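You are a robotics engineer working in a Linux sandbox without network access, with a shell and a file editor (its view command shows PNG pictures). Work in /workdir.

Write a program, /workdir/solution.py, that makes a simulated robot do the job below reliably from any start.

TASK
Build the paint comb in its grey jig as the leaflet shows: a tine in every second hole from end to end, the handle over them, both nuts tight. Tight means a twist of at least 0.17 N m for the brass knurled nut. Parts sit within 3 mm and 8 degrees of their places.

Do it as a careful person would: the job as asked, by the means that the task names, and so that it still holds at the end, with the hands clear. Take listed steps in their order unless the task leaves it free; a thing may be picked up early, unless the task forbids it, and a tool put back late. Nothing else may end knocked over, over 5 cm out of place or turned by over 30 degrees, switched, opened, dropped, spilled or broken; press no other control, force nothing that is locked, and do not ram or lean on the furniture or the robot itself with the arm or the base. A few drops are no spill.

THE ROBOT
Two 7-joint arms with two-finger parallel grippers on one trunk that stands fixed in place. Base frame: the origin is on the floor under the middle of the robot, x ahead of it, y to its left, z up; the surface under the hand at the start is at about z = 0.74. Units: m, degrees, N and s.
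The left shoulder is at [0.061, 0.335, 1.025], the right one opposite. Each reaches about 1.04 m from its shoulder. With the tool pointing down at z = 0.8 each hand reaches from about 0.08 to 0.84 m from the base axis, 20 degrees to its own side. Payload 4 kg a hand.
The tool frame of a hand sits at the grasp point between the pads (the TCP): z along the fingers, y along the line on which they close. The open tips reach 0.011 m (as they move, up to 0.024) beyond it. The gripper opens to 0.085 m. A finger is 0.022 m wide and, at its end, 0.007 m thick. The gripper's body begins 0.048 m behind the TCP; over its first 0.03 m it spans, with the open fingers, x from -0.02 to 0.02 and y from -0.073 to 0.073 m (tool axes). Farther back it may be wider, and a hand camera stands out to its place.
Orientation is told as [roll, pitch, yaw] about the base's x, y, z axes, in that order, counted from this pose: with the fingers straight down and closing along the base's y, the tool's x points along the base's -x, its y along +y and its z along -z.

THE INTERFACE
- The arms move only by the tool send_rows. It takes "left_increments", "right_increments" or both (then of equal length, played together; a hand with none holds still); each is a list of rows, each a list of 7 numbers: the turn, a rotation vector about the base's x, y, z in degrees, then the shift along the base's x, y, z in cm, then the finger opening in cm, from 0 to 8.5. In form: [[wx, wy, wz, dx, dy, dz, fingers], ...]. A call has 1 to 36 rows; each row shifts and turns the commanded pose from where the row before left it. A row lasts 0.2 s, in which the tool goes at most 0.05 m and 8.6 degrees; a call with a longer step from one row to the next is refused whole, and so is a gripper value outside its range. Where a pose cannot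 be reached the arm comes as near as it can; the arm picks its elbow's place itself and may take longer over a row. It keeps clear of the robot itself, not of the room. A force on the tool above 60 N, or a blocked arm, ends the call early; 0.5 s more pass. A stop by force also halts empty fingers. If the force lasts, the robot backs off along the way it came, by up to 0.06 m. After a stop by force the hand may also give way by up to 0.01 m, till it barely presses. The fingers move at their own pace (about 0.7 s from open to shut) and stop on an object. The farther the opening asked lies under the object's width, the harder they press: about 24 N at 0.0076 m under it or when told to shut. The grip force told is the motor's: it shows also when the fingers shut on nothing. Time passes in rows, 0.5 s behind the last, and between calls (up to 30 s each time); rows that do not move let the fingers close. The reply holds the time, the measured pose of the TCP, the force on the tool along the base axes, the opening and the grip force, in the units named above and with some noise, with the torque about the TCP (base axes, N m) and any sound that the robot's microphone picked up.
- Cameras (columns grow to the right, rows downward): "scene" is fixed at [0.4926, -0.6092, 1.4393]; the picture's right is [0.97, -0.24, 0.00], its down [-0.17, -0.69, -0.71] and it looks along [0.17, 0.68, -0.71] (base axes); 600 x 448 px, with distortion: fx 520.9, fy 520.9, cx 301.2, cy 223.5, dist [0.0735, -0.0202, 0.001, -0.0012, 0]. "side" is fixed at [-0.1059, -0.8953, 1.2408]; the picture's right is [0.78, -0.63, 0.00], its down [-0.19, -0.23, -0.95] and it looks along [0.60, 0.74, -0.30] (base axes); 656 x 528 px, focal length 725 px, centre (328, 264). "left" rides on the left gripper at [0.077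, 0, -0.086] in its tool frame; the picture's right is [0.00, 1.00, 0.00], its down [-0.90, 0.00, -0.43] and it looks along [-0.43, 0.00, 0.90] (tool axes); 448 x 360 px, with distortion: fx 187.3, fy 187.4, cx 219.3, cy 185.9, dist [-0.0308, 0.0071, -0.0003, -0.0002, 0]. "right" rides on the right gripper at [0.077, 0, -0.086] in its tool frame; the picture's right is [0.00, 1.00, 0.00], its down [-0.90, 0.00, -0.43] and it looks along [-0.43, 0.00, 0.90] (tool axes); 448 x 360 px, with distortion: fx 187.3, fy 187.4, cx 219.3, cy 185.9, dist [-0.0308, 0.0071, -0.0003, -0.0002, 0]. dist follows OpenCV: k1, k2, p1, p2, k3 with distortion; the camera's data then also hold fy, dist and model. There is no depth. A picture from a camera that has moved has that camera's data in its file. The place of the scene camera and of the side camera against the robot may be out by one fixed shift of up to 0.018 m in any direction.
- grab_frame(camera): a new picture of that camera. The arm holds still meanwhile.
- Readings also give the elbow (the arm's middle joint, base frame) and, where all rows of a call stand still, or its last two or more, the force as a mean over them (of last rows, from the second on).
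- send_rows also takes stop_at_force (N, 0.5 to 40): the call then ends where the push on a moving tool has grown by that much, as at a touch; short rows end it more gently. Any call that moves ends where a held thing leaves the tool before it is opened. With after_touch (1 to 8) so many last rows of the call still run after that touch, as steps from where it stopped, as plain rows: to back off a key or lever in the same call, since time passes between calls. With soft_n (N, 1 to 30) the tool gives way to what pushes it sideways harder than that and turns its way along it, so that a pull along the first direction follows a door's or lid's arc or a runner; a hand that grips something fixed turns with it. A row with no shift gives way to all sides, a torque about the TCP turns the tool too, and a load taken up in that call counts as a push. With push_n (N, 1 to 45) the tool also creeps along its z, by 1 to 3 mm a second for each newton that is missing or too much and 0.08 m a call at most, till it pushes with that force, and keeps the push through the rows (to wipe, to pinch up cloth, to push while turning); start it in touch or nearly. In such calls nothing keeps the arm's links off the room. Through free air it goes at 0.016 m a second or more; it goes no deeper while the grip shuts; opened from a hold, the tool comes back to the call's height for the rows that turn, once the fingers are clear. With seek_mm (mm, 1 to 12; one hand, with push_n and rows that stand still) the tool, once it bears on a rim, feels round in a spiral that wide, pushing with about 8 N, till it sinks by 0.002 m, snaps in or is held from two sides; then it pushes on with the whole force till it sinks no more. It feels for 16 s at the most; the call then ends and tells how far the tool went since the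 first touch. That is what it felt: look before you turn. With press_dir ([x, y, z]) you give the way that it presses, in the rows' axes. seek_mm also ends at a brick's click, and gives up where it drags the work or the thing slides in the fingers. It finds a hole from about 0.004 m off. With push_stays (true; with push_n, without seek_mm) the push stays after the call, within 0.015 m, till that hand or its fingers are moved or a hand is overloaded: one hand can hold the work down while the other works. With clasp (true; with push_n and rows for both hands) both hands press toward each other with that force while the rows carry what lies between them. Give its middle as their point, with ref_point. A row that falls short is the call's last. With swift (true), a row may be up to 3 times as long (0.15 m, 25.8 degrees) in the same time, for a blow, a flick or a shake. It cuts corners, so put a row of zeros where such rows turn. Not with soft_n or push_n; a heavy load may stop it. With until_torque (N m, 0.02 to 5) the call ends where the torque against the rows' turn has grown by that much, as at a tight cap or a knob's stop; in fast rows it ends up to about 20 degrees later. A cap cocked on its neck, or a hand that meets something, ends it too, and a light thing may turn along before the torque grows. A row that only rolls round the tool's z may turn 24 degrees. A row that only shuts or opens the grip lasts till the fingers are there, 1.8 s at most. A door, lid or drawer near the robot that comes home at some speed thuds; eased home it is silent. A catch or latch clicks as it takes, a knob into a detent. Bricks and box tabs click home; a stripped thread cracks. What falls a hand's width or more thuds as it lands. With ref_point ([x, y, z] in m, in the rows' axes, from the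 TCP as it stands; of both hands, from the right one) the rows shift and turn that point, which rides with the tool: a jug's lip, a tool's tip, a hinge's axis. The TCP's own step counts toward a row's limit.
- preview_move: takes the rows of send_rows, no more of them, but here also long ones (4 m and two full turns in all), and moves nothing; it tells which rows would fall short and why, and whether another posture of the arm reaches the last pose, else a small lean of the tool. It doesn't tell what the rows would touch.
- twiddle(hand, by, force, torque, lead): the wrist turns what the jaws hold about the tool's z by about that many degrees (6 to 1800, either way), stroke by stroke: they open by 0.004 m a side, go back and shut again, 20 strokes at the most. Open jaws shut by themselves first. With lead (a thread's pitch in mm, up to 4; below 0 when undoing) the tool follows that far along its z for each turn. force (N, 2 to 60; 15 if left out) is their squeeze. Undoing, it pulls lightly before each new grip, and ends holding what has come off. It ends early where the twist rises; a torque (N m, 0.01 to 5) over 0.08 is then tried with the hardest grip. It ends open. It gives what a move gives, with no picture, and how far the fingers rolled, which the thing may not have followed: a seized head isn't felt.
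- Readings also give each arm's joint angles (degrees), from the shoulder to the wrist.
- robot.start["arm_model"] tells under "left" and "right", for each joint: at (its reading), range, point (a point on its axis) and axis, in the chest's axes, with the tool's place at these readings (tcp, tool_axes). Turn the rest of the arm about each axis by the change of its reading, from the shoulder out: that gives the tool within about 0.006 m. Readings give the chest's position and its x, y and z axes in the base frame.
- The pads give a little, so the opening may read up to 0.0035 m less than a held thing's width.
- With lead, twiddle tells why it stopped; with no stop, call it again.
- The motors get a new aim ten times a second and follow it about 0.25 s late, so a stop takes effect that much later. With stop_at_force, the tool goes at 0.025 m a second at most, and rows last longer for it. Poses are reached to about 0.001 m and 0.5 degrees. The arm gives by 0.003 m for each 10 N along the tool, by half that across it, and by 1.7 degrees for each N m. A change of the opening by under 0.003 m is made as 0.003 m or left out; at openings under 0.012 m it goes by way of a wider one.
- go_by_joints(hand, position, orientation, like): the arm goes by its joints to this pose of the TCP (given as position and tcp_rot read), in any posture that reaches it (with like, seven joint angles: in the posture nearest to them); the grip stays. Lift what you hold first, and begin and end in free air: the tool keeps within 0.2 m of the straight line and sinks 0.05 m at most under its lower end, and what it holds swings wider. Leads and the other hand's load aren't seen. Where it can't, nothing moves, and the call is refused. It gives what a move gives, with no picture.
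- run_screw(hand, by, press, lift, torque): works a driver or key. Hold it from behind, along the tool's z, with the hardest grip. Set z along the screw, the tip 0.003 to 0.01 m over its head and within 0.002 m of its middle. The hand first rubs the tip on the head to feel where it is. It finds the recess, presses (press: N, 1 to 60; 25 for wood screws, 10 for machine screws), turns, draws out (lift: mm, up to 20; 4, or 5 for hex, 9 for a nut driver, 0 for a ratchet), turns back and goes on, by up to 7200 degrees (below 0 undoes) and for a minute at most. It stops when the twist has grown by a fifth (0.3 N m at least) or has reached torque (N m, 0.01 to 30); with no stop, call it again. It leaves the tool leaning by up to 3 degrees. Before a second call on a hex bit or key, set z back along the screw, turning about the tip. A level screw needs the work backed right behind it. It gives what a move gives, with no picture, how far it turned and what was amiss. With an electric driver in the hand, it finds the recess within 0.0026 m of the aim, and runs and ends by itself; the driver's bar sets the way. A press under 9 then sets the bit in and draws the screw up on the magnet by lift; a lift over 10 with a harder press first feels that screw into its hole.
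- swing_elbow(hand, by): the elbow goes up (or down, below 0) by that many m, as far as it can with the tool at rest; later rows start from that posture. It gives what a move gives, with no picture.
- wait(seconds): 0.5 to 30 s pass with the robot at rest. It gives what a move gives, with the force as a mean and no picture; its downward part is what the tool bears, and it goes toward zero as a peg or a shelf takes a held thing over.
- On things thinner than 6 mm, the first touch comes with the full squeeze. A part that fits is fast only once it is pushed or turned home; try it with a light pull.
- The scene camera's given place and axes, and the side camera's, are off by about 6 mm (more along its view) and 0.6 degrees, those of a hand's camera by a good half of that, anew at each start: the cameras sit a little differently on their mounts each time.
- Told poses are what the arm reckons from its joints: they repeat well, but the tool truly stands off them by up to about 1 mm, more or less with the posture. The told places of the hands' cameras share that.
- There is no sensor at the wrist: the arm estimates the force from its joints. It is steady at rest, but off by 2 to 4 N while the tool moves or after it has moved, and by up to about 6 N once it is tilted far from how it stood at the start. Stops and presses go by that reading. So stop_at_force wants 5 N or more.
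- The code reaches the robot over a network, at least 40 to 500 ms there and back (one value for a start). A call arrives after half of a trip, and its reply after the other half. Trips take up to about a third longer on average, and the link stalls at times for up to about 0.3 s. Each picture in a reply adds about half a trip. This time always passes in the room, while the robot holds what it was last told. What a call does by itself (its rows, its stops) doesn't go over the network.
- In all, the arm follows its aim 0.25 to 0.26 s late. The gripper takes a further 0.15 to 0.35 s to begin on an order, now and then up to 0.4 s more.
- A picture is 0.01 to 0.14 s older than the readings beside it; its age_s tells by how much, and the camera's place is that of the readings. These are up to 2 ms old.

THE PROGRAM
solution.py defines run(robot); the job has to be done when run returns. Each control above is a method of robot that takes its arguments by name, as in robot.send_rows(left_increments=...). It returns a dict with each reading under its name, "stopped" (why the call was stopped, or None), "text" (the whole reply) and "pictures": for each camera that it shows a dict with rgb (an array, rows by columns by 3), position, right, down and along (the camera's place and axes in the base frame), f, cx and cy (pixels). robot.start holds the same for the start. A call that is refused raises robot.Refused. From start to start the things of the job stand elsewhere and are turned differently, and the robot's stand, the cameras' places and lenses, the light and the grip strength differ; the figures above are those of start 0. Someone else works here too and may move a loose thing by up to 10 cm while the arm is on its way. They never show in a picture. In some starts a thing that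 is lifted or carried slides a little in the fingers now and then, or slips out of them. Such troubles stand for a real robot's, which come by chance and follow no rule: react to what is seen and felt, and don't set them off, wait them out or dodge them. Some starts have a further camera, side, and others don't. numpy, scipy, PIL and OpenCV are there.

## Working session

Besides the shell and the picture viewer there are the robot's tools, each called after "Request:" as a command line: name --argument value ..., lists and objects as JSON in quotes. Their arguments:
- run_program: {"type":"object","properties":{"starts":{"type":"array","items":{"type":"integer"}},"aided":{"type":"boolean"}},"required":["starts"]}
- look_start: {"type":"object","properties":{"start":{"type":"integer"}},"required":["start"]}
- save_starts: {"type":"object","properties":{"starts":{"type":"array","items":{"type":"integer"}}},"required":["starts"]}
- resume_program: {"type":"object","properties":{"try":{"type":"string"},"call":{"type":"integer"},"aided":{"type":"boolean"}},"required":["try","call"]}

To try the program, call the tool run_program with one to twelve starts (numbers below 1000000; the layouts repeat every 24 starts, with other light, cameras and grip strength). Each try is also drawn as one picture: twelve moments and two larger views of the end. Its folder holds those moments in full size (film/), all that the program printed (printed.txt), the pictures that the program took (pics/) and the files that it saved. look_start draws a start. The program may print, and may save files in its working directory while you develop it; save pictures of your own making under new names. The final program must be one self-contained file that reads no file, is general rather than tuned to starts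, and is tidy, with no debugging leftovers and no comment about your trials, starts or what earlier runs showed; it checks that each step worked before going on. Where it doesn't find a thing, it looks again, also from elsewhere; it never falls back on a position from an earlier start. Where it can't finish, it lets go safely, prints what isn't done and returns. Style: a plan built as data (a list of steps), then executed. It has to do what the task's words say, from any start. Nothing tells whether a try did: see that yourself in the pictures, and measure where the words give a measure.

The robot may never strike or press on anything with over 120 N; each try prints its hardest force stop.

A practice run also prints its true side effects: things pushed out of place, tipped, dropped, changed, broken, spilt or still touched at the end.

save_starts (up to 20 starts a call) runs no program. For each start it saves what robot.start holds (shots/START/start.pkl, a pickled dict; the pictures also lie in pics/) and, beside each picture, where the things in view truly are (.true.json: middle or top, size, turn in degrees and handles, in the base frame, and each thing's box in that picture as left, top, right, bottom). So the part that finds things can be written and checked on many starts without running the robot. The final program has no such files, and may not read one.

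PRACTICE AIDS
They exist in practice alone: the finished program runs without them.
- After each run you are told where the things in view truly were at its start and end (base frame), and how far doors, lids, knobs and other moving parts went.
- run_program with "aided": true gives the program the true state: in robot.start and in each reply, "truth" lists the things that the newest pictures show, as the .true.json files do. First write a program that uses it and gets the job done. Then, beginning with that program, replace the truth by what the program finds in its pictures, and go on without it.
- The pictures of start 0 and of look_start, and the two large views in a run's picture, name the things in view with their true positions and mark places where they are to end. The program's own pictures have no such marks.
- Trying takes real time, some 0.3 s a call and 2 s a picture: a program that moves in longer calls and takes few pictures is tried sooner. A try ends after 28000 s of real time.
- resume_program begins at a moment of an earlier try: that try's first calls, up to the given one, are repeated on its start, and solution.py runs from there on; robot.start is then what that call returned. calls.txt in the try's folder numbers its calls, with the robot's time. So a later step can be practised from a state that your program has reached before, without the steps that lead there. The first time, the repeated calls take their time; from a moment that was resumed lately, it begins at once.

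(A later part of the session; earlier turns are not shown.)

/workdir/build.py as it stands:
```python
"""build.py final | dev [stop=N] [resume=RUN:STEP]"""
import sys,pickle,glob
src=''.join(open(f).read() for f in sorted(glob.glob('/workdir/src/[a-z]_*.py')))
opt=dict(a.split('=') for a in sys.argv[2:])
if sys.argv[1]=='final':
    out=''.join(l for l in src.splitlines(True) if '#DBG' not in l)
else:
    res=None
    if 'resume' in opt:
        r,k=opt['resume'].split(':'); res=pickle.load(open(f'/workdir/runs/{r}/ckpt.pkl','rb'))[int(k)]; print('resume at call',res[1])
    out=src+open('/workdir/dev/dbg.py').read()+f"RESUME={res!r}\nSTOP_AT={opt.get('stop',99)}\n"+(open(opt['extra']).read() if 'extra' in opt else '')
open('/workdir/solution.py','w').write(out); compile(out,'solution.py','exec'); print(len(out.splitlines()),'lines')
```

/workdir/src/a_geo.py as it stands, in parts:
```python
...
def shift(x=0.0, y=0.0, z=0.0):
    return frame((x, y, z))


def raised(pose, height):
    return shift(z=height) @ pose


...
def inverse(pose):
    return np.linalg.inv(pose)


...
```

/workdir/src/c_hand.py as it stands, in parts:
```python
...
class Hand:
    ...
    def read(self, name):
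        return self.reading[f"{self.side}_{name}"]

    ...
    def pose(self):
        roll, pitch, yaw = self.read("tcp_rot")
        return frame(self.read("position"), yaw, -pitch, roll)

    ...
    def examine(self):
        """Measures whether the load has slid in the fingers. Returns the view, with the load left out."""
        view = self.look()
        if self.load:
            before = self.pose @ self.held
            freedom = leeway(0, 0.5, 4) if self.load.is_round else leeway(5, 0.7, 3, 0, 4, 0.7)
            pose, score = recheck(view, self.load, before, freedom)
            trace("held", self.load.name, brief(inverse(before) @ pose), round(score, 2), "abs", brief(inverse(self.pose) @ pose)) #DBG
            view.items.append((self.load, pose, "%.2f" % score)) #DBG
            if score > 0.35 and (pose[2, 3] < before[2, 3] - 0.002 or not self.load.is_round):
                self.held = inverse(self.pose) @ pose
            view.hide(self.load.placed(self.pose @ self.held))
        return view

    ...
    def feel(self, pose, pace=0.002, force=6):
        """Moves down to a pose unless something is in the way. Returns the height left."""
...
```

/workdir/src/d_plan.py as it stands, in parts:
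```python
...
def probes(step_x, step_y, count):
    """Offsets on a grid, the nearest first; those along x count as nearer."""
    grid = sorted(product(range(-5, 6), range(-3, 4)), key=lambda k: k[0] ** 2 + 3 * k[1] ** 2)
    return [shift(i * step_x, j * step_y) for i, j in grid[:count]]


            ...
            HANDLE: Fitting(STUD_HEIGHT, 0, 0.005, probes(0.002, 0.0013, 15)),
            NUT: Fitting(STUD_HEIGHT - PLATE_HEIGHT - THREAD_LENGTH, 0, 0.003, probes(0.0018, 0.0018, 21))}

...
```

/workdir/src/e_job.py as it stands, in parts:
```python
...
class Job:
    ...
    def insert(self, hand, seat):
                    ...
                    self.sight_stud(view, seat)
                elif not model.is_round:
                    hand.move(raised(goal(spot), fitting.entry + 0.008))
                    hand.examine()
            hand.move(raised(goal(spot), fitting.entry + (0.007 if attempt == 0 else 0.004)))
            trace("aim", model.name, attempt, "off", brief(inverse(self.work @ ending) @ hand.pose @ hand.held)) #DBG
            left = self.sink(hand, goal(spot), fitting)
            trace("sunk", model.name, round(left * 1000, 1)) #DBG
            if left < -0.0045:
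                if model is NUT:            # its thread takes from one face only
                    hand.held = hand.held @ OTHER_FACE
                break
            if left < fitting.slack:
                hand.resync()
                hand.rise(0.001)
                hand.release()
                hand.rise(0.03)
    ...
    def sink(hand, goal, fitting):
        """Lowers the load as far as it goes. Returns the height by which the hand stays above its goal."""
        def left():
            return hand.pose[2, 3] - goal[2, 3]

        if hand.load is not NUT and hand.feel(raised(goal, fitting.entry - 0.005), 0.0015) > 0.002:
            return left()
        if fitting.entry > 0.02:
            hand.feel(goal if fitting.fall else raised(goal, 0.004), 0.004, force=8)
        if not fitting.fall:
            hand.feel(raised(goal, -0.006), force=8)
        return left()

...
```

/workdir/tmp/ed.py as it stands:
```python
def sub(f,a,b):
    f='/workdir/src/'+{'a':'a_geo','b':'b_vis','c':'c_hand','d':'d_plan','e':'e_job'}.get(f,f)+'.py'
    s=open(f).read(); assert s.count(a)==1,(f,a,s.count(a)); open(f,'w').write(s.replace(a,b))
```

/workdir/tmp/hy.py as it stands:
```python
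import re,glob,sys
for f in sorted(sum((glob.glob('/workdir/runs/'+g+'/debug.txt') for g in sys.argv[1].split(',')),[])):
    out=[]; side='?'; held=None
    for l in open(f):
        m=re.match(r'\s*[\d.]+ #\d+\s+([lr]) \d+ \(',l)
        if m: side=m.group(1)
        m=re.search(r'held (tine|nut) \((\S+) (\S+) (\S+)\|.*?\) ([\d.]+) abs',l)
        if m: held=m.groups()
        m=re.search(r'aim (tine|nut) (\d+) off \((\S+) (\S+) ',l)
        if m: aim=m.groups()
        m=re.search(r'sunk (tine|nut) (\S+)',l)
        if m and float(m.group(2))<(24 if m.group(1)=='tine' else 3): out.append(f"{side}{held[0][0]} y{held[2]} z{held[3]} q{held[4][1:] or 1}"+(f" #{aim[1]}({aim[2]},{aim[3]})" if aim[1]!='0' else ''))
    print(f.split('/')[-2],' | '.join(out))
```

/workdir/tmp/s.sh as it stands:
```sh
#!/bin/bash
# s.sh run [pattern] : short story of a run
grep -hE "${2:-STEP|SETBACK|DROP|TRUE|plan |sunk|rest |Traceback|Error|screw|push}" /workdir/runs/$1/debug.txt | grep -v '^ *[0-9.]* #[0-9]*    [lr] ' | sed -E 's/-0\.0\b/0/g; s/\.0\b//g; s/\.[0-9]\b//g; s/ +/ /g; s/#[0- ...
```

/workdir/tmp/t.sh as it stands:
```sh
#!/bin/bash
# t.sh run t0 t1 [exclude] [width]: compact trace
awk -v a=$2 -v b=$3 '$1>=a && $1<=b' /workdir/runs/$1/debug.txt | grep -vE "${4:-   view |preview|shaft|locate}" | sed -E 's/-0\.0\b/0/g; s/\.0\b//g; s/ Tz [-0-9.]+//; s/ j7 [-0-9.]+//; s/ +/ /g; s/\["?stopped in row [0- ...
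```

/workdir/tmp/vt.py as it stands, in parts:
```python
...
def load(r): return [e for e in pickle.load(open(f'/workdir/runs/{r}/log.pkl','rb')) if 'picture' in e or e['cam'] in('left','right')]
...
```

View /workdir/tmp/a.png

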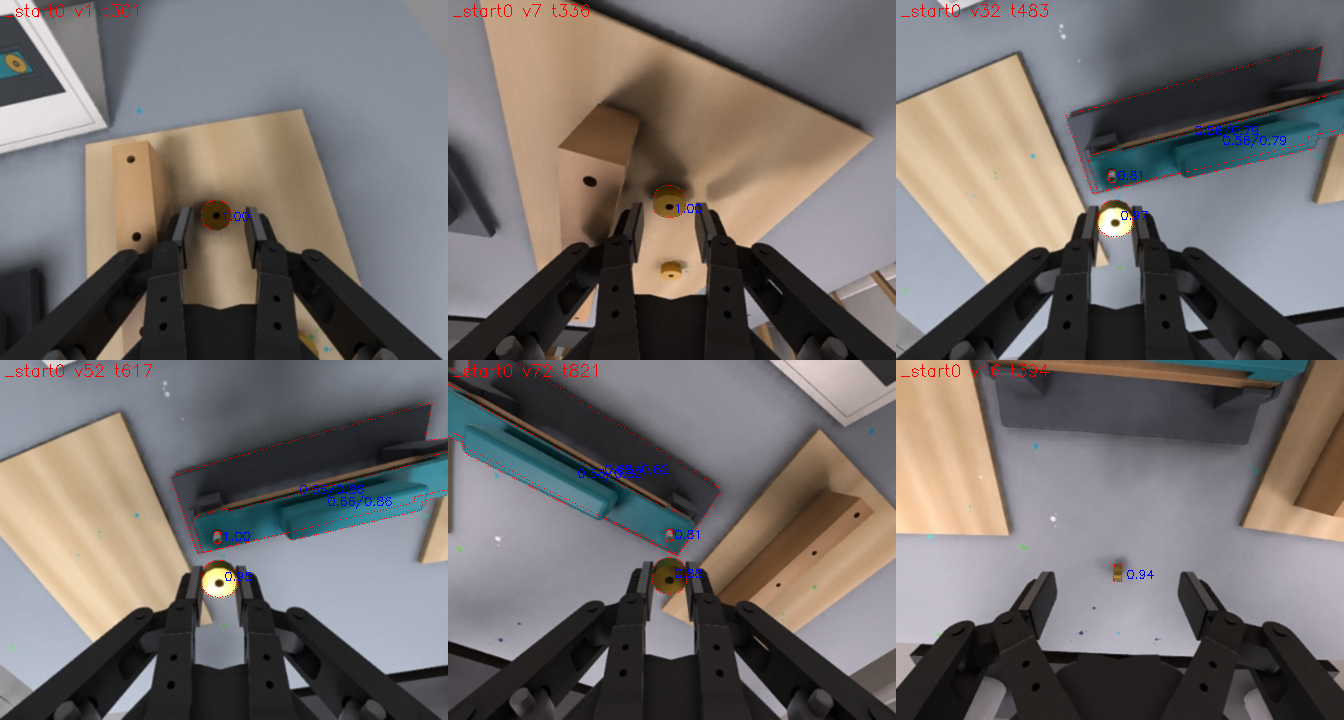

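```bash
cd /workdir; python - <<'E'
exec(open('tmp/ed.py').read())
sub('c','''            if score > 0.35 and (pose[2, 3] < before[2, 3] - 0.002 or not self.load.is_round):
                self.held = inverse(self.pose) @ pose
''','''            seen = inverse(self.pose) @ pose
            if score > 0.35 and (pose[2, 3] < before[2, 3] - 0.002 or not self.load.is_round):
                self.held = seen
            elif score > 0.7:
                self.held = shift(y=(seen - self.held)[1, 3]) @ self.held
''')
sub('d','probes(0.0018, 0.0018, 21)','probes(0.0015, 0.0015, 24)')
sub('e','if left < -0.0045:','if left < -0.0038:')
sub('e','hand.feel(raised(goal, -0.006), force=8)','hand.feel(raised(goal, -0.008), force=8)')
E
python build.py dev
```

```text
1746 lines
```

Request:
run_program --starts '[101,103,106,110,113,118]'

```text
start 101: the program ran to its end; ended at 894 s after 411 calls; force stops 0; side effects: none; picture: runs/024_start101/film.png
truly, at the start (base frame, m): grey comb jig middle [0.668, 0.065, 0.77], turned 166.0 degrees; drilled comb bar middle [0.632, 0.348, 0.772], turned 172.0 degrees; green-headed tine middle [0.578, -0.105, 0.78], turned -90.0 degrees; green-headed tine middle [0.628, -0.105, 0.78], turned -90.0 degrees; green-headed tine middle [0.678, -0.105, 0.78], turned -90.0 degrees; green-headed tine middle [0.728, -0.105, 0.78], turned -90.0 degrees; green-headed tine middle [0.778, -0.105, 0.78], turned -90.0 degrees; teal comb handle middle [0.664, 0.543, 0.771], turned 177.0 degrees; brass knurled nut middle [0.628, -0.195, 0.754], turned -90.0 degrees; brass knurled nut middle [0.742, -0.064, 0.754], turned -54.0 degrees; comb tine board middle [0.678, -0.15, 0.769], turned -90.0 degrees
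truly, at the end (base frame, m): grey comb jig middle [0.668, 0.065, 0.77], turned 166.0 degrees; drilled comb bar middle [0.668, 0.065, 0.815], turned 167.0 degrees; green-headed tine middle [0.6, 0.082, 0.789], turned -89.0 degrees; green-headed tine middle [0.635, 0.073, 0.789], turned -61.0 degrees; green-headed tine middle [0.668, 0.066, 0.789], turned -109.0 degrees; green-headed tine middle [0.703, 0.057, 0.789], turned -88.0 degrees; green-headed tine middle [0.736, 0.049, 0.789], turned -119.0 degrees; teal comb handle middle [0.668, 0.066, 0.83], turned 167.0 degrees; brass knurled nut middle [0.76, 0.044, 0.832], turned -107.0 degrees; brass knurled nut middle [0.577, 0.087, 0.832], turned -24.0 degrees; comb bar board middle [0.662, 0.449, 0.744], turned -100.0 degrees
The comb is built.

start 103: the program ran to its end; ended at 954 s after 387 calls; force stops 0; side effects: none; picture: runs/024_start103/film.png
truly, at the start (base frame, m): grey comb jig middle [0.728, 0.1, 0.77], turned -90.0 degrees; drilled comb bar middle [0.73, 0.299, 0.772], turned -6.0 degrees; green-headed tine middle [0.622, -0.146, 0.78], turned -100.0 degrees; green-headed tine middle [0.671, -0.155, 0.78], turned -100.0 degrees; green-headed tine middle [0.72, -0.163, 0.78], turned -100.0 degrees; green-headed tine middle [0.769, -0.172, 0.78], turned -100.0 degrees; green-headed tine middle [0.819, -0.18, 0.78], turned -100.0 degrees; teal comb handle middle [0.677, 0.495, 0.768], turned -29.0 degrees; brass knurled nut middle [0.673, -0.209, 0.754], turned 128.0 degrees; brass knurled nut middle [0.768, -0.231, 0.754], turned -94.0 degrees; comb tine board middle [0.712, -0.208, 0.769], turned -100.0 degrees
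truly, at the end (base frame, m): grey comb jig middle [0.728, 0.1, 0.77], turned -90.0 degrees; drilled comb bar middle [0.729, 0.101, 0.815], turned -90.0 degrees; green-headed tine middle [0.728, 0.101, 0.789], turned -85.0 degrees; green-headed tine middle [0.728, 0.171, 0.789], turned -146.0 degrees; green-headed tine middle [0.728, 0.136, 0.789], turned -106.0 degrees; green-headed tine middle [0.729, 0.066, 0.789], turned -78.0 degrees; green-headed tine middle [0.729, 0.032, 0.789], turned -37.0 degrees; teal comb handle middle [0.729, 0.101, 0.83], turned -90.0 degrees; brass knurled nut middle [0.729, 0.195, 0.832], turned 120.0 degrees; brass knurled nut middle [0.728, 0.007, 0.832], turned -113.0 degrees; comb bar board middle [0.727, 0.394, 0.744], turned -89.0 degrees
The comb is built.

start 106: the program ran to its end; ended at 1039 s after 529 calls; force stops 0; side effects: none; picture: runs/024_start106/film.png
truly, at the start (base frame, m): grey comb jig middle [0.677, 0.07, 0.77], turned -177.0 degrees; drilled comb bar middle [0.615, 0.375, 0.772], turned 108.0 degrees; green-headed tine middle [0.565, -0.075, 0.78], turned -90.0 degrees; green-headed tine middle [0.615, -0.075, 0.78], turned -90.0 degrees; green-headed tine middle [0.665, -0.075, 0.78], turned -90.0 degrees; green-headed tine middle [0.715, -0.075, 0.78], turned -90.0 degrees; green-headed tine middle [0.765, -0.075, 0.78], turned -90.0 degrees; teal comb handle middle [0.756, 0.466, 0.768], turned 89.0 degrees; brass knurled nut middle [0.615, -0.165, 0.754], turned -90.0 degrees; brass knurled nut middle [0.715, -0.125, 0.754], turned -70.0 degrees; comb tine board middle [0.665, -0.12, 0.769], turned -90.0 degrees; comb bar board middle [0.647, 0.484, 0.744],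 turned -79.0 degrees
truly, at the end (base frame, m): grey comb jig middle [0.677, 0.07, 0.77], turned -177.0 degrees; drilled comb bar middle [0.676, 0.07, 0.815], turned -177.0 degrees; green-headed tine middle [0.746, 0.074, 0.789], turned -74.0 degrees; green-headed tine middle [0.606, 0.065, 0.789], turned -73.0 degrees; green-headed tine middle [0.641, 0.068, 0.789], turned -74.0 degrees; green-headed tine middle [0.677, 0.07, 0.789], turned -102.0 degrees; green-headed tine middle [0.711, 0.072, 0.789], turned -86.0 degrees; teal comb handle middle [0.676, 0.07, 0.83], turned 3.0 degrees; brass knurled nut middle [0.77, 0.075, 0.832], turned -174.0 degrees; brass knurled nut middle [0.582, 0.065, 0.832], turned -122.0 degrees; comb bar board middle [0.647, 0.484, 0.744], turned -79.0 degrees
lay the bar in the jig: the bar slipped out of the fingers
lay the bar in the jig: the bar was laid down for a better grip
lay the bar in the jig: the bar was laid down for a better grip
lay the bar in the jig: the bar slipped out of the fingers
lay the bar in the jig: the bar was laid down for a better grip
set the second nut on its stud: the nut has to be gripped anew
set the second nut on its stud: the nut has to be gripped anew
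The comb is built.

start 110: the program ran to its end; ended at 703 s after 358 calls; force stops 0; side effects: none; picture: runs/024_start110/film.png
truly, at the start (base frame, m): grey comb jig middle [0.678, 0.15, 0.77], turned -90.0 degrees; drilled comb bar middle [0.679, 0.423, 0.772], turned 2.0 degrees; green-headed tine middle [0.572, -0.117, 0.78], turned -95.0 degrees; green-headed tine middle [0.622, -0.121, 0.78], turned -95.0 degrees; green-headed tine middle [0.672, -0.125, 0.78], turned -95.0 degrees; green-headed tine middle [0.722, -0.129, 0.78], turned -95.0 degrees; green-headed tine middle [0.771, -0.132, 0.78], turned -95.0 degrees; teal comb handle middle [0.616, 0.575, 0.768], turned -143.0 degrees; brass knurled nut middle [0.616, -0.025, 0.745], turned -24.0 degrees; brass knurled nut middle [0.714, -0.218, 0.754], turned -95.0 degrees; comb tine board middle [0.668, -0.169, 0.769], turned -95.0 degrees
truly, at the end (base frame, m): grey comb jig middle [0.678, 0.15, 0.77], turned -90.0 degrees; drilled comb bar middle [0.678, 0.149, 0.815], turned -90.0 degrees; green-headed tine middle [0.678, 0.114, 0.789], turned -75.0 degrees; green-headed tine middle [0.678, 0.184, 0.789], turned -88.0 degrees; green-headed tine middle [0.678, 0.219, 0.789], turned -130.0 degrees; green-headed tine middle [0.678, 0.15, 0.789], turned -53.0 degrees; green-headed tine middle [0.678, 0.079, 0.789], turned -1.0 degrees; teal comb handle middle [0.678, 0.149, 0.83], turned 89.0 degrees; brass knurled nut middle [0.678, 0.243, 0.832], turned -36.0 degrees; brass knurled nut middle [0.677, 0.056, 0.832], turned -85.0 degrees; comb bar board middle [0.639, 0.456, 0.744], turned -94.0 degrees
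The comb is built.

start 113: the program ran to its end; ended at 770 s after 334 calls; force stops 0; side effects: none; picture: runs/024_start113/film.png
truly, at the start (base frame, m): grey comb jig middle [0.628, 0.25, 0.77], turned -90.0 degrees; drilled comb bar middle [0.563, 0.54, 0.772], turned 179.0 degrees; green-headed tine middle [0.552, -0.054, 0.78], turned -88.0 degrees; green-headed tine middle [0.602, -0.052, 0.78], turned -88.0 degrees; green-headed tine middle [0.652, -0.05, 0.78], turned -88.0 degrees; green-headed tine middle [0.702, -0.049, 0.78], turned -88.0 degrees; green-headed tine middle [0.752, -0.047, 0.78], turned -88.0 degrees; teal comb handle middle [0.593, 0.598, 0.771], turned 177.0 degrees; brass knurled nut middle [0.605, -0.142, 0.754], turned -88.0 degrees; brass knurled nut middle [0.705, -0.139, 0.754], turned -88.0 degrees; comb tine board middle [0.653, -0.095, 0.769], turned -88.0 degrees; comb bar board middle [0.616, 0.567, 0.744], turned -88.0 degrees; comb leaflet middle [0.893, 0.26, 0.873], turned -92.0 degrees
truly, at the end (base frame, m): grey comb jig middle [0.628, 0.25, 0.77], turned -90.0 degrees; drilled comb bar middle [0.627, 0.25, 0.815], turned 90.0 degrees; green-headed tine middle [0.628, 0.214, 0.789], turned -75.0 degrees; green-headed tine middle [0.627, 0.285, 0.789], turned -45.0 degrees; green-headed tine middle [0.627, 0.319, 0.789], turned 16.0 degrees; green-headed tine middle [0.627, 0.249, 0.789], turned 14.0 degrees; green-headed tine middle [0.627, 0.18, 0.789], turned -16.0 degrees; teal comb handle middle [0.627, 0.25, 0.83], turned 90.0 degrees; brass knurled nut middle [0.627, 0.344, 0.832], turned -78.0 degrees; brass knurled nut middle [0.628, 0.156, 0.832], turned -65.0 degrees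; comb bar board middle [0.616, 0.567, 0.744], turned -88.0 degrees
set the handle over the tines: the handle is not where it was seen
The comb is built.

start 118: the program ran to its end; ended at 986 s after 436 calls; force stops 0; side effects: none; picture: runs/024_start118/film.png
truly, at the start (base frame, m): grey comb jig middle [0.674, 0.17, 0.77], turned 165.0 degrees; drilled comb bar middle [0.676, 0.446, 0.772], turned -9.0 degrees; green-headed tine middle [0.573, -0.041, 0.78], turned -92.0 degrees; green-headed tine middle [0.623, -0.043, 0.78], turned -92.0 degrees; green-headed tine middle [0.673, -0.044, 0.78], turned -92.0 degrees; green-headed tine middle [0.723, -0.046, 0.78], turned -92.0 degrees; green-headed tine middle [0.773, -0.047, 0.78], turned -92.0 degrees; teal comb handle middle [0.643, 0.632, 0.768], turned 71.0 degrees; brass knurled nut middle [0.621, -0.133, 0.754], turned -92.0 degrees; brass knurled nut middle [0.721, -0.136, 0.754], turned -92.0 degrees; comb tine board middle [0.672, -0.089, 0.769], turned -92.0 degrees
truly, at the end (base frame, m): grey comb jig middle [0.674, 0.17, 0.77], turned 165.0 degrees; drilled comb bar middle [0.674, 0.169, 0.815], turned -15.0 degrees; green-headed tine middle [0.742, 0.15, 0.789], turned 95.0 degrees; green-headed tine middle [0.607, 0.187, 0.789], turned -105.0 degrees; green-headed tine middle [0.641, 0.178, 0.789], turned -91.0 degrees; green-headed tine middle [0.674, 0.169, 0.789], turned -91.0 degrees; green-headed tine middle [0.708, 0.16, 0.789], turned -60.0 degrees; teal comb handle middle [0.674, 0.169, 0.83], turned -16.0 degrees; brass knurled nut middle [0.584, 0.194, 0.832], turned -12.0 degrees; brass knurled nut middle [0.765, 0.145, 0.832], turned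 -100.0 degrees; comb bar board middle [0.65, 0.549, 0.744], turned -82.0 degrees
put a tine into hole 7: the tine slipped out of the fingers
set the handle over the tines: the handle slipped out of the fingers
set the first nut on its stud: the nut slipped out of the fingers
set the first nut on its stud: the fingers did not shut on the nut
The comb is built.
```

```bash
cd /workdir; for r in 101 103 106 110 113 118; do echo "== $r"; grep -hE "screw|twist|crack|sound" runs/024_start$r/debug.txt | sed -E 's/\(.*\) e\[[^]]*\]//; s/ +/ /g' | cut -c1-230; done; python tmp/hy.py '024*'; ls runs/024_start106
```

```text
== 101
 348.2 #207 screw left 0 280
 522.2 #259 l 0 F [-1.32, -0.3, -0.84] Tz 0.04 w 0.0374 0.1 j7 15.3 [fingers rolled: 2.0, strokes: 2, stopped: the twist at the wrist rose to the torque asked for]
 573.0 #287 screw left -25 100
 877.3 #403 l 0 F [-0.06, -1.84, -0.71] Tz 0.14 w 0.0374 0.1 j7 20.7 [fingers rolled: 18.0, strokes: 2, stopped: the twist at the wrist rose to the torque asked for]
== 103
 372.6 #194 screw left 0 280
 599.8 #255 l 0 F [-0.44, -0.18, -0.28] Tz 0.14 w 0.0377 0.0 j7 23.1 [fingers rolled: 17.0, strokes: 2, stopped: the twist at the wrist rose to the torque asked for]
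 656.4 #284 screw left -16 120
 937.0 #379 l 0 F [0.87, -1.35, 1.56] Tz 0.03 w 0.0372 0.0 j7 24.3 [fingers rolled: 17.0, strokes: 2, stopped: the twist at the wrist rose to the torque asked for]
== 106
 509.2 #300 screw right 0 280
 642.6 #341 r 0 F [-0.12, -1.01, -0.43] Tz 0.05 w 0.0372 0.1 j7 -15.0 [fingers rolled: 2.0, strokes: 2, stopped: the twist at the wrist rose to the torque asked for]
 780.5 #418 screw left -25 100
1021.7 #521 l 0 F [1.12, 2.11, -2.79] Tz -0.04 w 0.0372 0.0 j7 -39.0 [fingers rolled: 2.0, strokes: 2, stopped: the twist at the wrist rose to the torque asked for]
== 110
 348.9 #223 screw left 0 280
 476.1 #265 l 0 F [0.24, -0.72, -0.69] Tz 0.06 w 0.0367 0.2 j7 11.6 [fingers rolled: 2.0, strokes: 2, stopped: the twist at the wrist rose to the torque asked for]
 547.2 #308 screw left 0 280
 686.3 #350 l 0 F [-0.26, -0.47, -0.69] Tz -0.02 w 0.0376 0.0 j7 8.0 [fingers rolled: 2.0, strokes: 2, stopped: the twist at the wrist rose to the torque asked for]
== 113
 403.7 #206 screw left 0 280
 546.5 #250 l 0 F [1.14, -0.17, 1.6] Tz 0.13 w 0.0375 0.0 j7 33.3 [fingers rolled: 19.0, strokes: 2, stopped: the twist at the wrist rose to the torque asked for]
 606.7 #282 screw left 0 280
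 753.6 #326 l 0 F [-0.13, 0.63, 2.05] Tz 0.04 w 0.0375 0.1 j7 29.2 [fingers rolled: 18.0, strokes: 2, stopped: the twist at the wrist rose to the torque asked for]
== 118
 533.8 #274 screw left 0 280
 669.2 #316 l 0 F [1.49, 0.94, -0.69] Tz 0.12 w 0.0363 0.1 j7 14.5 [fingers rolled: 1.0, strokes: 2, stopped: the twist at the wrist rose to the torque asked for]
 729.0 #345 screw left -12 120
 966.9 #428 l 0 F [1.29, 0.61, -0.05] Tz 0.13 w 0.0376 0.0 j7 0.1 [fingers rolled: 0.0, strokes: 2, stopped: the twist at the wrist rose to the torque asked for]
024_start101 lt y-0.1 z-0.1 q.36 #1(-0.9,0.5) | lt y0.3 z-0.4 q.38 | lt y-0.1 z-0.1 q.77 | rt y-0.2 z0.4 q.73 | rt y-0.2 z0.3 q.83 | ln y-0.1 z-1.0 q.73 | ln y0.3 z0.6 q.86
024_start103 lt y0.5 z-2.3 q.94 | lt y-0.0 z1.1 q.91 | lt y0.4 z0.4 q.87 | rt y0.0 z0.1 q.83 | rt y-0.1 z0.7 q.83 | rn y-0.0 z0.4 q.0 | rn y0.1 z-0.0 q.7
024_start106 lt y-0.6 z0.4 q.8 | rt y-0.4 z-0.1 q.72 | rt y-0.4 z0.2 q.72 | rt y0.3 z0.4 q.94 | lt y-0.0 z-0.9 q.77 | rn y-0.3 z-0.0 q.92 | ln y-0.5 z0.4 q.91
024_start110 lt y0.5 z-1.6 q.94 | lt y0.0 z-0.1 q.77 | lt y-0.1 z0.1 q.94 | lt y-0.0 z0.3 q.71 | rt y0.4 z-0.0 q.94 | ln y-0.3 z0.3 q.0 #7(-1.9,0.2) | rn y0.5 z0.1 q.61 #3(-0.2,-1.4)
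024_start113 lt y0.1 z2.1 q.77 | lt y0.1 z0.8 q.71 | lt y0.5 z0.3 q.87 | lt y0.3 z0.1 q.71 | rt y0.1 z0.8 q.94 | ln y0.4 z0.0 q.64 | rn y-0.1 z-0.0 q.61
024_start118 lt y1.3 z1.5 q.71 | lt y1.3 z0.8 q.87 | lt y0.9 z2.2 q.62 | lt y0.3 z0.9 q.52 | lt y1.2 z2.3 q.72 | ln y1.3 z0.3 q.95 | ln y1.0 z2.5 q.52
calls.txt
ckpt.pkl
debug.txt
film
film.png
log.pkl
pics
printed.txt
solution.py
```

```bash
cd /workdir; tmp/s.sh 024_start106 "STEP|SETBACK|plan |sunk|rest |Traceback|stud \(|stock|sits|held nut" 170 | grep -vE "tine" | cut -c1-170; echo; tmp/s.sh 024_start113 "SETBACK|plan handle|stock (handle|bar)|sighted handle" 170; echo; tmp/s.sh 024_start118 "SETBACK|plan (nut|handle)|stock (handle|nut)|sighted nut|sunk nut" 170
```

```text
 17 stock nut [(715 -125 749|0 0 0), (615 -164 749|0 0 0)] 
 17 STEP 1 look over the bar and handle
 39 stock bar [(615 376 748|107 0 0)] 
 39 stock handle [(755 467 744|88 3 0)] 
 39 STEP 2 find the jig
 50 STEP 3 lay the bar in the jig
 50 plan bar (615 376 748|107 0 0) 4 (left, (615 376 776|107 0 0))
 78 stock bar [(627 310 759|130 3 89)] 
 78 plan bar (627 310 759|130 3 89) inf None
 78 plan bar (627 310 759|130 3 89) relay 69 (left, (633 315 783|130 0 -0))
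 100 rest (393 71 751|90 0 40) (381 72 772|87 -2 -50)
 106 !! the bar was laid down for a better grip
 120 stock bar [(408 71 753|89 0 90)] 
 120 plan bar (408 71 753|89 0 90) inf None
 120 plan bar (408 71 753|89 0 90) relay 68 (left, (416 71 777|89 0 0))
 140 rest (393 71 750|90 0 40) (380 71 772|90 0 -50)
 146 !! the bar was laid down for a better grip
 162 stock bar [(389 71 739|-90 0 0)] 
 162 plan bar (389 71 739|-90 0 0) 3 (left, (389 71 767|89 0 0))
 196 stock bar [(610 148 757|170 0 109)] 
 196 plan bar (610 148 757|170 0 109) inf None
 196 plan bar (610 148 757|170 0 109) relay 78 (left, (613 163 777|170 0 19))
 219 rest (393 71 751|90 0 40) (381 71 772|90 0 -50)
 225 !! the bar was laid down for a better grip
 242 stock bar [(386 70 739|-90 -0 0)] 
 242 plan bar (386 70 739|-90 -0 0) 3 (left, (386 70 767|89 0 0))
 270 sunk bar -0
 285 sits bar (-0 0 -0|-0 -0 0) 0.88
 424 plan handle (755 467 744|88 3 0) 7 (left, (755 464 793|-91 -5 0))
 451 sunk handle 0
 466 sits handle (1 0 -0|0 -0 0) 0
 466 STEP 10 set the first nut on its stud
 466 plan nut (715 -125 749|0 0 0) 7 (right, (715 -125 775|-105 0 0))
 488 held nut (0 -0 0|0 0 0) 0.92 abs (0 -0 -27|0 0 0)
 488 stud (583 66 827|2 0 0) 0.87 (-1 0 0|0 0 0)
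 494 sunk nut -0
 509 sits nut (-0 0 0|0 0 0) 0.79
 509 STEP 11 tighten the first nut
 653 sits nut (0 -0 0|0 0 0) 0.75
 653 STEP 12 set the second nut on its stud
 653 plan nut (615 -164 749|0 0 0) 17 (left, (612 -163 776|165 -10 0))
 676 rest (400 69 740|135 0 0) (397 72 767|135 -9 0)
 682 !! the nut has to be gripped anew
 699 stock nut [(400 71 740|0 0 0)] 
 699 plan nut (400 71 740|0 0 0) 13 (left, (397 71 767|165 -10 0))
 716 rest (400 69 740|135 0 0) (398 70 767|135 -10 0)
 723 !! the nut has to be gripped anew
 739 stock nut [(401 70 740|0 0 0)] 
 739 plan nut (401 70 740|0 0 0) 13 (left, (398 70 767|165 -10 0))
 757 held nut (0 -0 0|0 0 0) 0.91 abs (2 -0 -27|0 10 0)
 757 stud (772 76 827|2 0 0) 0.75 (1 2 0|0 0 0)
 765 sunk nut 0
 780 sits nut (-0 -0 -0|0 0 0) 0.73
 780 STEP 13 tighten the second nut
1035 sits nut (-1 0 -0|0 0 0) 0.74

 46 stock bar [(563 539 748|178 0 0)] 
 46 stock handle [(592 597 748|176 0 0)] 
 280 plan handle (592 597 748|176 0 0) 7 (left, (592 597 796|176 0 0))
 289 sighted handle (592 597 750|176 0 0) 0.27 off (0 0 1|0 0 0)
 289 !! the handle is not where it was seen
 306 stock handle [(661 593 748|176 -0 0)] 
 306 plan handle (661 593 748|176 -0 0) 3 (left, (661 593 796|176 0 0))
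 313 sighted handle (661 593 748|176 -0 0) 0.99 off (0 -0 0|0 0 0)
 318 sighted handle (661 593 748|176 -0 0) 1 off (0 -0 0|0 0 0)

 20 stock nut [(721 -136 749|0 0 0), (621 -133 749|0 0 0)] 
 45 stock handle [] 
 308 stock handle [(642 631 745|-109 3 0)] 
 308 plan handle (642 631 745|-109 3 0) 3 (left, (642 632 793|-109 0 0))
 345 stock handle [(639 402 739|-162 0 0)] 
 345 plan handle (639 402 739|-162 0 0) 0 (left, (639 402 787|-162 0 0))
 403 plan nut (621 -133 749|0 0 0) 7 (left, (619 -132 776|165 -5 0))
 407 sighted nut (619 -135 749|165 0 0) 0.93 off (1 1 0|0 0 0)
 412 sighted nut (619 -135 749|165 0 0) 1 off (0 0 0|0 0 0)
 440 stock nut [(613 -128 749|0 0 0), (720 -137 749|0 0 0)] 
 440 plan nut (613 -128 749|0 0 0) 11 (left, (611 -127 776|165 -5 0))
 451 sighted nut (612 -128 749|165 0 0) 0.86 off (0 0 0|0 0 0)
 459 sighted nut (612 -128 749|165 0 0) 0 off (0 0 0|0 0 0)
 464 !! the fingers did not shut on the nut
 485 stock nut [(720 -137 749|0 0 0), (572 -81 749|0 0 0)] 
 485 plan nut (572 -81 749|0 0 0) 7 (left, (572 -81 775|90 0 0))
 495 sighted nut (571 -81 749|90 0 0) 0.93 off (0 0 0|0 0 0)
 500 sighted nut (571 -80 749|90 0 0) 1 off (0 0 0|0 0 0)
 518 sunk nut 1
 684 plan nut (720 -137 749|0 0 0) 26 (left, (717 -136 777|165 -20 0))
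 688 sighted nut (719 -137 749|165 0 0) 1 off (0 0 0|0 0 0)
 694 sighted nut (719 -137 749|165 0 0) 0.85 off (0 0 0|0 0 0)
 709 sunk nut 0
```

View /workdir/runs/024_start106/film.png

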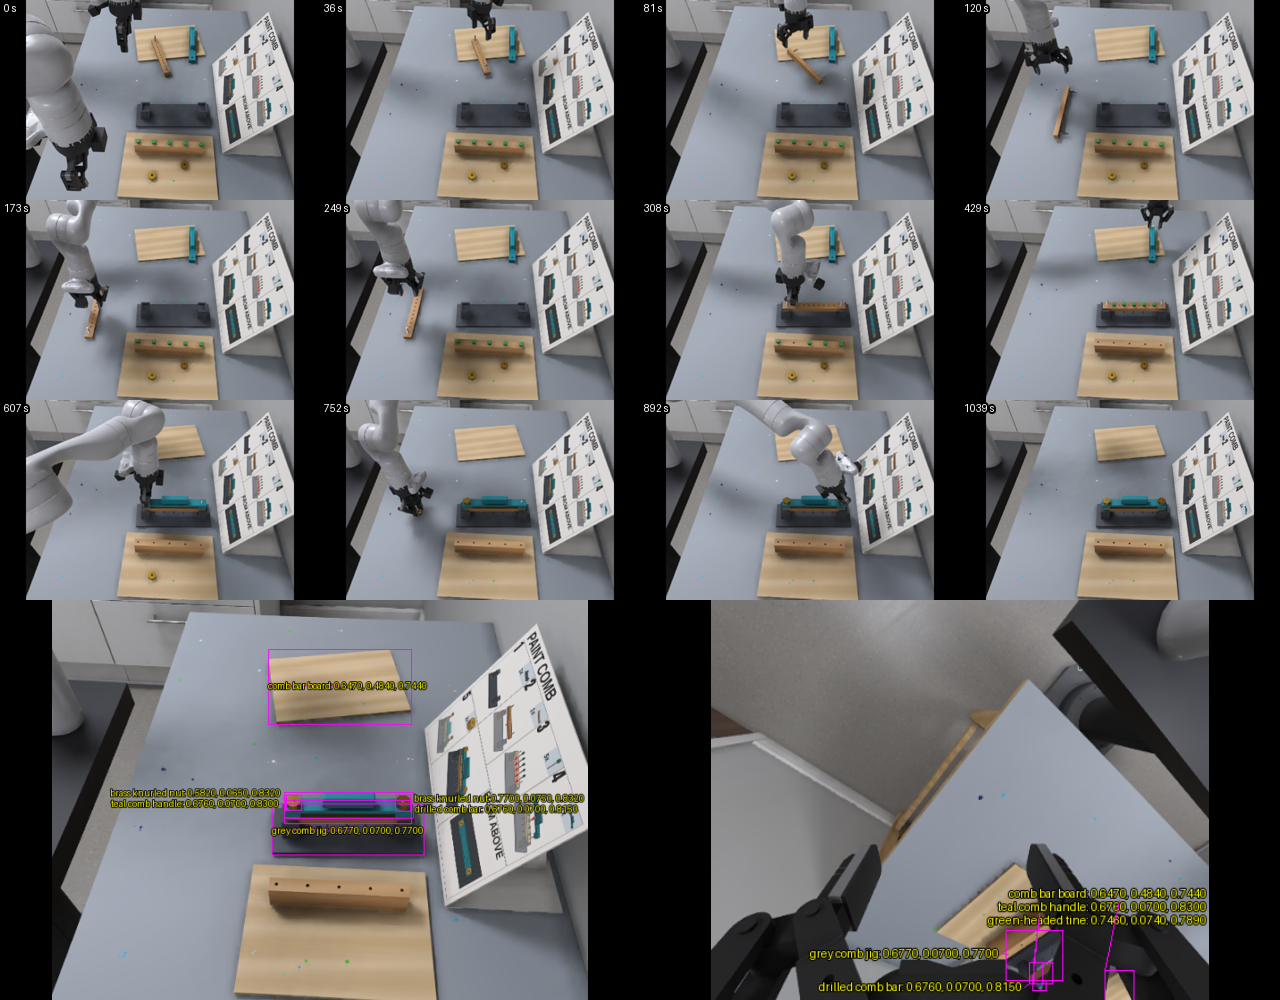

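```bash
cd /workdir; tmp/t.sh 024_start110 270 335 '   view |preview|shaft|locate|  [lr] [0-9]+ ' | cut -c1-140; echo; tmp/t.sh 024_start110 505 536 '   view |preview|shaft|locate|  [lr] [0-9]+ ' | cut -c1-140; echo; tmp/t.sh 024_start118 412 465 'preview|shaft|locate' | cut -c1-150; grep -B3 " stud (" runs/024_start110/debug.txt | grep view
```

```text
 276 #171 sits handle (1.4 0.3 0.7|0.2 -0.3 0) 0.92
 276 #171 STEP 10 set the first nut on its stud
 276 #171 plan nut (616 -23.4 740|0 0 0) 2.5 (left, (616 -23.4 766.4|165 0 0), (0, 0, 0.0055))
 279.1 #173 sighted nut (615.2 -24.4 740|165 0 0) 0.79 off (0.5 1.2 0|0 0 0)
 284.4 #177 sighted nut (614.7 -24.3 740|165 0 0) 0.93 off (0.5 0.1 0|0 0 0)
 290.5 #181 held nut (0 -0.3 0.3|0 0 0) 1 abs (0.6 -0.3 -26|0 0.3 0)
 290.5 #181 work (677.1 150.3 792|-89.8 0 0) 0.75 0.81 (0.5 0.2 0|0.2 0 0)
 290.5 #181 stud (677.8 244.9 827|-89.8 0 0) 0.81 (-0.6 1 0|0 0 0)
 292 #182 aim nut 0 off (-0.6 1 12.6|0.3 -0.4 -0.2)
 295.9 #184 sunk nut 5.2
 297.9 #186 aim nut 1 off (-2.2 -0.6 9.5|-0.3 0.2 -0.2)
 301.3 #188 sunk nut 5.4
 303.4 #190 aim nut 2 off (1.8 -0.3 9.4|-0.4 -0.1 0.5)
 306.7 #192 sunk nut 5.9
 308.7 #194 aim nut 3 off (1 -1.5 9.4|-0.4 0 0)
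 312.1 #196 sunk nut 5.6
 314.2 #198 aim nut 4 off (0.2 1.8 8.9|-0.3 -0.2 -0.2)
 317.6 #200 sunk nut 5.6
 320.9 #203 aim nut 5 off (-2.8 -0.1 9.1|-0.3 -0.2 -0.2)
 324.4 #205 sunk nut 5.4
 327.6 #208 aim nut 6 off (-1.9 -1.1 8.4|-0.3 -0.4 -0.2)
 330.9 #210 sunk nut 5.3
 332.9 #212 aim nut 7 off (-1.9 0.2 9.2|-0.3 -0.5 -0.2)

 507 #283 held nut (0 0.5 0.1|0 0 0) 0.61 abs (2.5 0.5 -28|0 9.8 0)
 507 #283 work (677.5 149.1 792|-90.1 0 0) 0.78 0.89 (-0.2 -0.4 0|-0.2 0 0)
 507 #283 stud (678.4 55.3 827|-90.1 0 0) 0.93 (-0.2 1.1 0|0 0 0)
 508.5 #284 aim nut 0 off (-0.1 0.3 12.8|0 -0.4 0.1)
 512.8 #286 sunk nut 5.2
 516 #289 aim nut 1 off (-2.2 -0.1 9.5|0 -0.4 0.1)
 519.8 #291 sunk nut 5
 521.8 #293 aim nut 2 off (2 0.2 9.7|-0.1 0.2 -0.1)
 525.5 #295 sunk nut 5.4
 527.5 #297 aim nut 3 off (-0.2 -1.4 8.7|-0.1 0 -0.1)
 531.5 #299 sunk nut -1

 412.8 #216 l 9 (617.3 -133.3 775.7|165.1 -5.2 0.2) e[-0.7 0.7 -0.3 0.1 -0.2 0.2] F [0 -0 -0] w 0.0383 0 6 
 412.8 #217 view 63
 412.8 #217 sighted nut (619 -135.1 749|165 0 0) 1 off (0.7 0.4 0.1|0 0 0)
 415 #218 l 3 (617 -134.7 775.3|165.1 -5.2 0.2) e[0 0.3 -0.7 0.1 -0.2 0.2] F [0 0 1] w 0.0383 0.1 
 416.6 #219 l 1 (617.1 -134.6 775.7|165.1 -5.2 0.2) e[0.1 0.4 -0.3 0.1 -0.2 0.2] F [1 0 2] w 0.0241 29.2 
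 418.2 #220 l 3 (616.1 -134.4 811|165.1 -5.2 0.2) e[-0.9 0.6 0 0.1 -0.2 0.2] F [-0 -0 -1] w 0.0241 29.3 
 420.1 #221 l 15 (606.2 -97.9 894.2|165.2 -5.3 0.2) e[47.2 -298.9 14.2 0.7 -0.3 0.2] F [1 -0 -1] w 0.0145 0 [stopped in row 4 (left hand): the held th
 420.1 #221 SETBACK set the first nut on its stud the nut slipped out of the fingers
 424.8 #222 l 19 (410.4 479.4 1020.7|-133.7 0.1 0.1) e[0.4 -0.6 0.7 0.3 0.1 0.1] F [0 -0 -1] w 0.0145 0.1 
 428.1 #223 r 12 (581 -167.9 889.6|68.6 -0.2 -0.1) e[0 0.1 -0.4 0.1 -0.2 -0.1] F [-0 0 0] w 0.0851 0 
 428.1 #224 view 64
 432.2 #225 r 13 (678.1 -126.2 889.4|158.6 -0.2 -0.2) e[0.1 -0.2 -0.6 0.1 -0.2 -0.2] F [-1 0 0] w 0.0851 0 
 432.2 #226 view 65
 436.4 #227 r 13 (636.3 -29.1 889.7|-111.5 0 -0.2) e[0.3 -0.1 -0.3 0 0 -0.2] F [-1 -0 0] w 0.0851 0 
 436.4 #228 view 66
 440.6 #229 r 13 (538.3 -71.2 889.9|-21.3 0 0) e[0.3 -0.2 -0.1 0.2 0 0] F [-1 0 0] w 0.0851 0 
 440.6 #230 view 67
 440.6 #230 stock nut [(613.2 -128.4 749|0 0 0), (720.1 -137 749|0 0 0)] 
 440.6 #230 plan nut (613.2 -128.4 749|0 0 0) 11.8 (left, (611.4 -127.9 776.3|165 -5 0), (0, 0, 0.0055))
 445.9 #231 r 15 (409.5 -480.5 1019.9|-82.2 -0.1 0.2) e[-0.5 -0.5 -0.1 0.3 -0.1 0.2] F [-1 0 0] w 0.0851 0 
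 451.1 #232 l 21 (604.1 -126.1 871.1|165 -4.8 0.1) e[1.1 -0.1 1.1 0 0.2 0.1] F [0 -0 -0] w 0.0383 0 
 451.1 #233 view 68
 451.1 #233 sighted nut (612.7 -128.4 749|165 0 0) 0.86 off (0.5 0.2 0|0 0 0)
 453.3 #234 l 4 (608.9 -127.4 812.4|165 -4.9 0.1) e[0.9 -0.4 1.4 0 0.1 0.1] F [1.13, -1.05, -1] w 0.0383 0.1 
 454.8 #235 l 3 (608.9 -127.4 812.4|165 -4.9 0.1) e[0.9 -0.4 1.4 0 0.1 0.1] F [1 -1 -0] w 0.0383 0.1 
 456.4 #236 l 3 (607.8 -127.9 812.7|165 -4.9 0.1) e[-0.2 -0.9 1.7 0 0.1 0.1] F [1 -0 0] w 0.0383 0 
 459.3 #237 l 10 (609.8 -127.8 774.7|165 -4.8 0.1) e[-1.2 0.2 -1.3 0 0.2 0.1] F [1.4, 0, -1.6] w 0.0383 0.1 6 
 459.3 #238 view 69
 459.3 #238 sighted nut (612.7 -128.4 749|165 0 0) 0 off (0 0 0|0 0 0)
 461.4 #239 l 1 (609.9 -127.9 775.5|165 -4.9 0.1) e[-1.1 0.1 -0.5 0 0.1 0.1] F [1 0 -1] w 0.0145 0 
 462.8 #240 l 1 (609.9 -127.9 775.5|165 -4.9 0.1) e[-1.1 0.1 -0.5 0 0.1 0.1] F [1 0 -1] w 0.0383 0 
 464.5 #241 l 4 (606.4 -126.3 825.5|165 -4.9 0.1) e[-0.6 0.7 -0.5 0 0.1 0.1] F [0, -0.5, -0.8] w 0.0383 0.2 
 464.5 #241 SETBACK set the first nut on its stud the fingers did not shut on the nut
 290.5 #181    view 48
 507.0 #283    view 67
```

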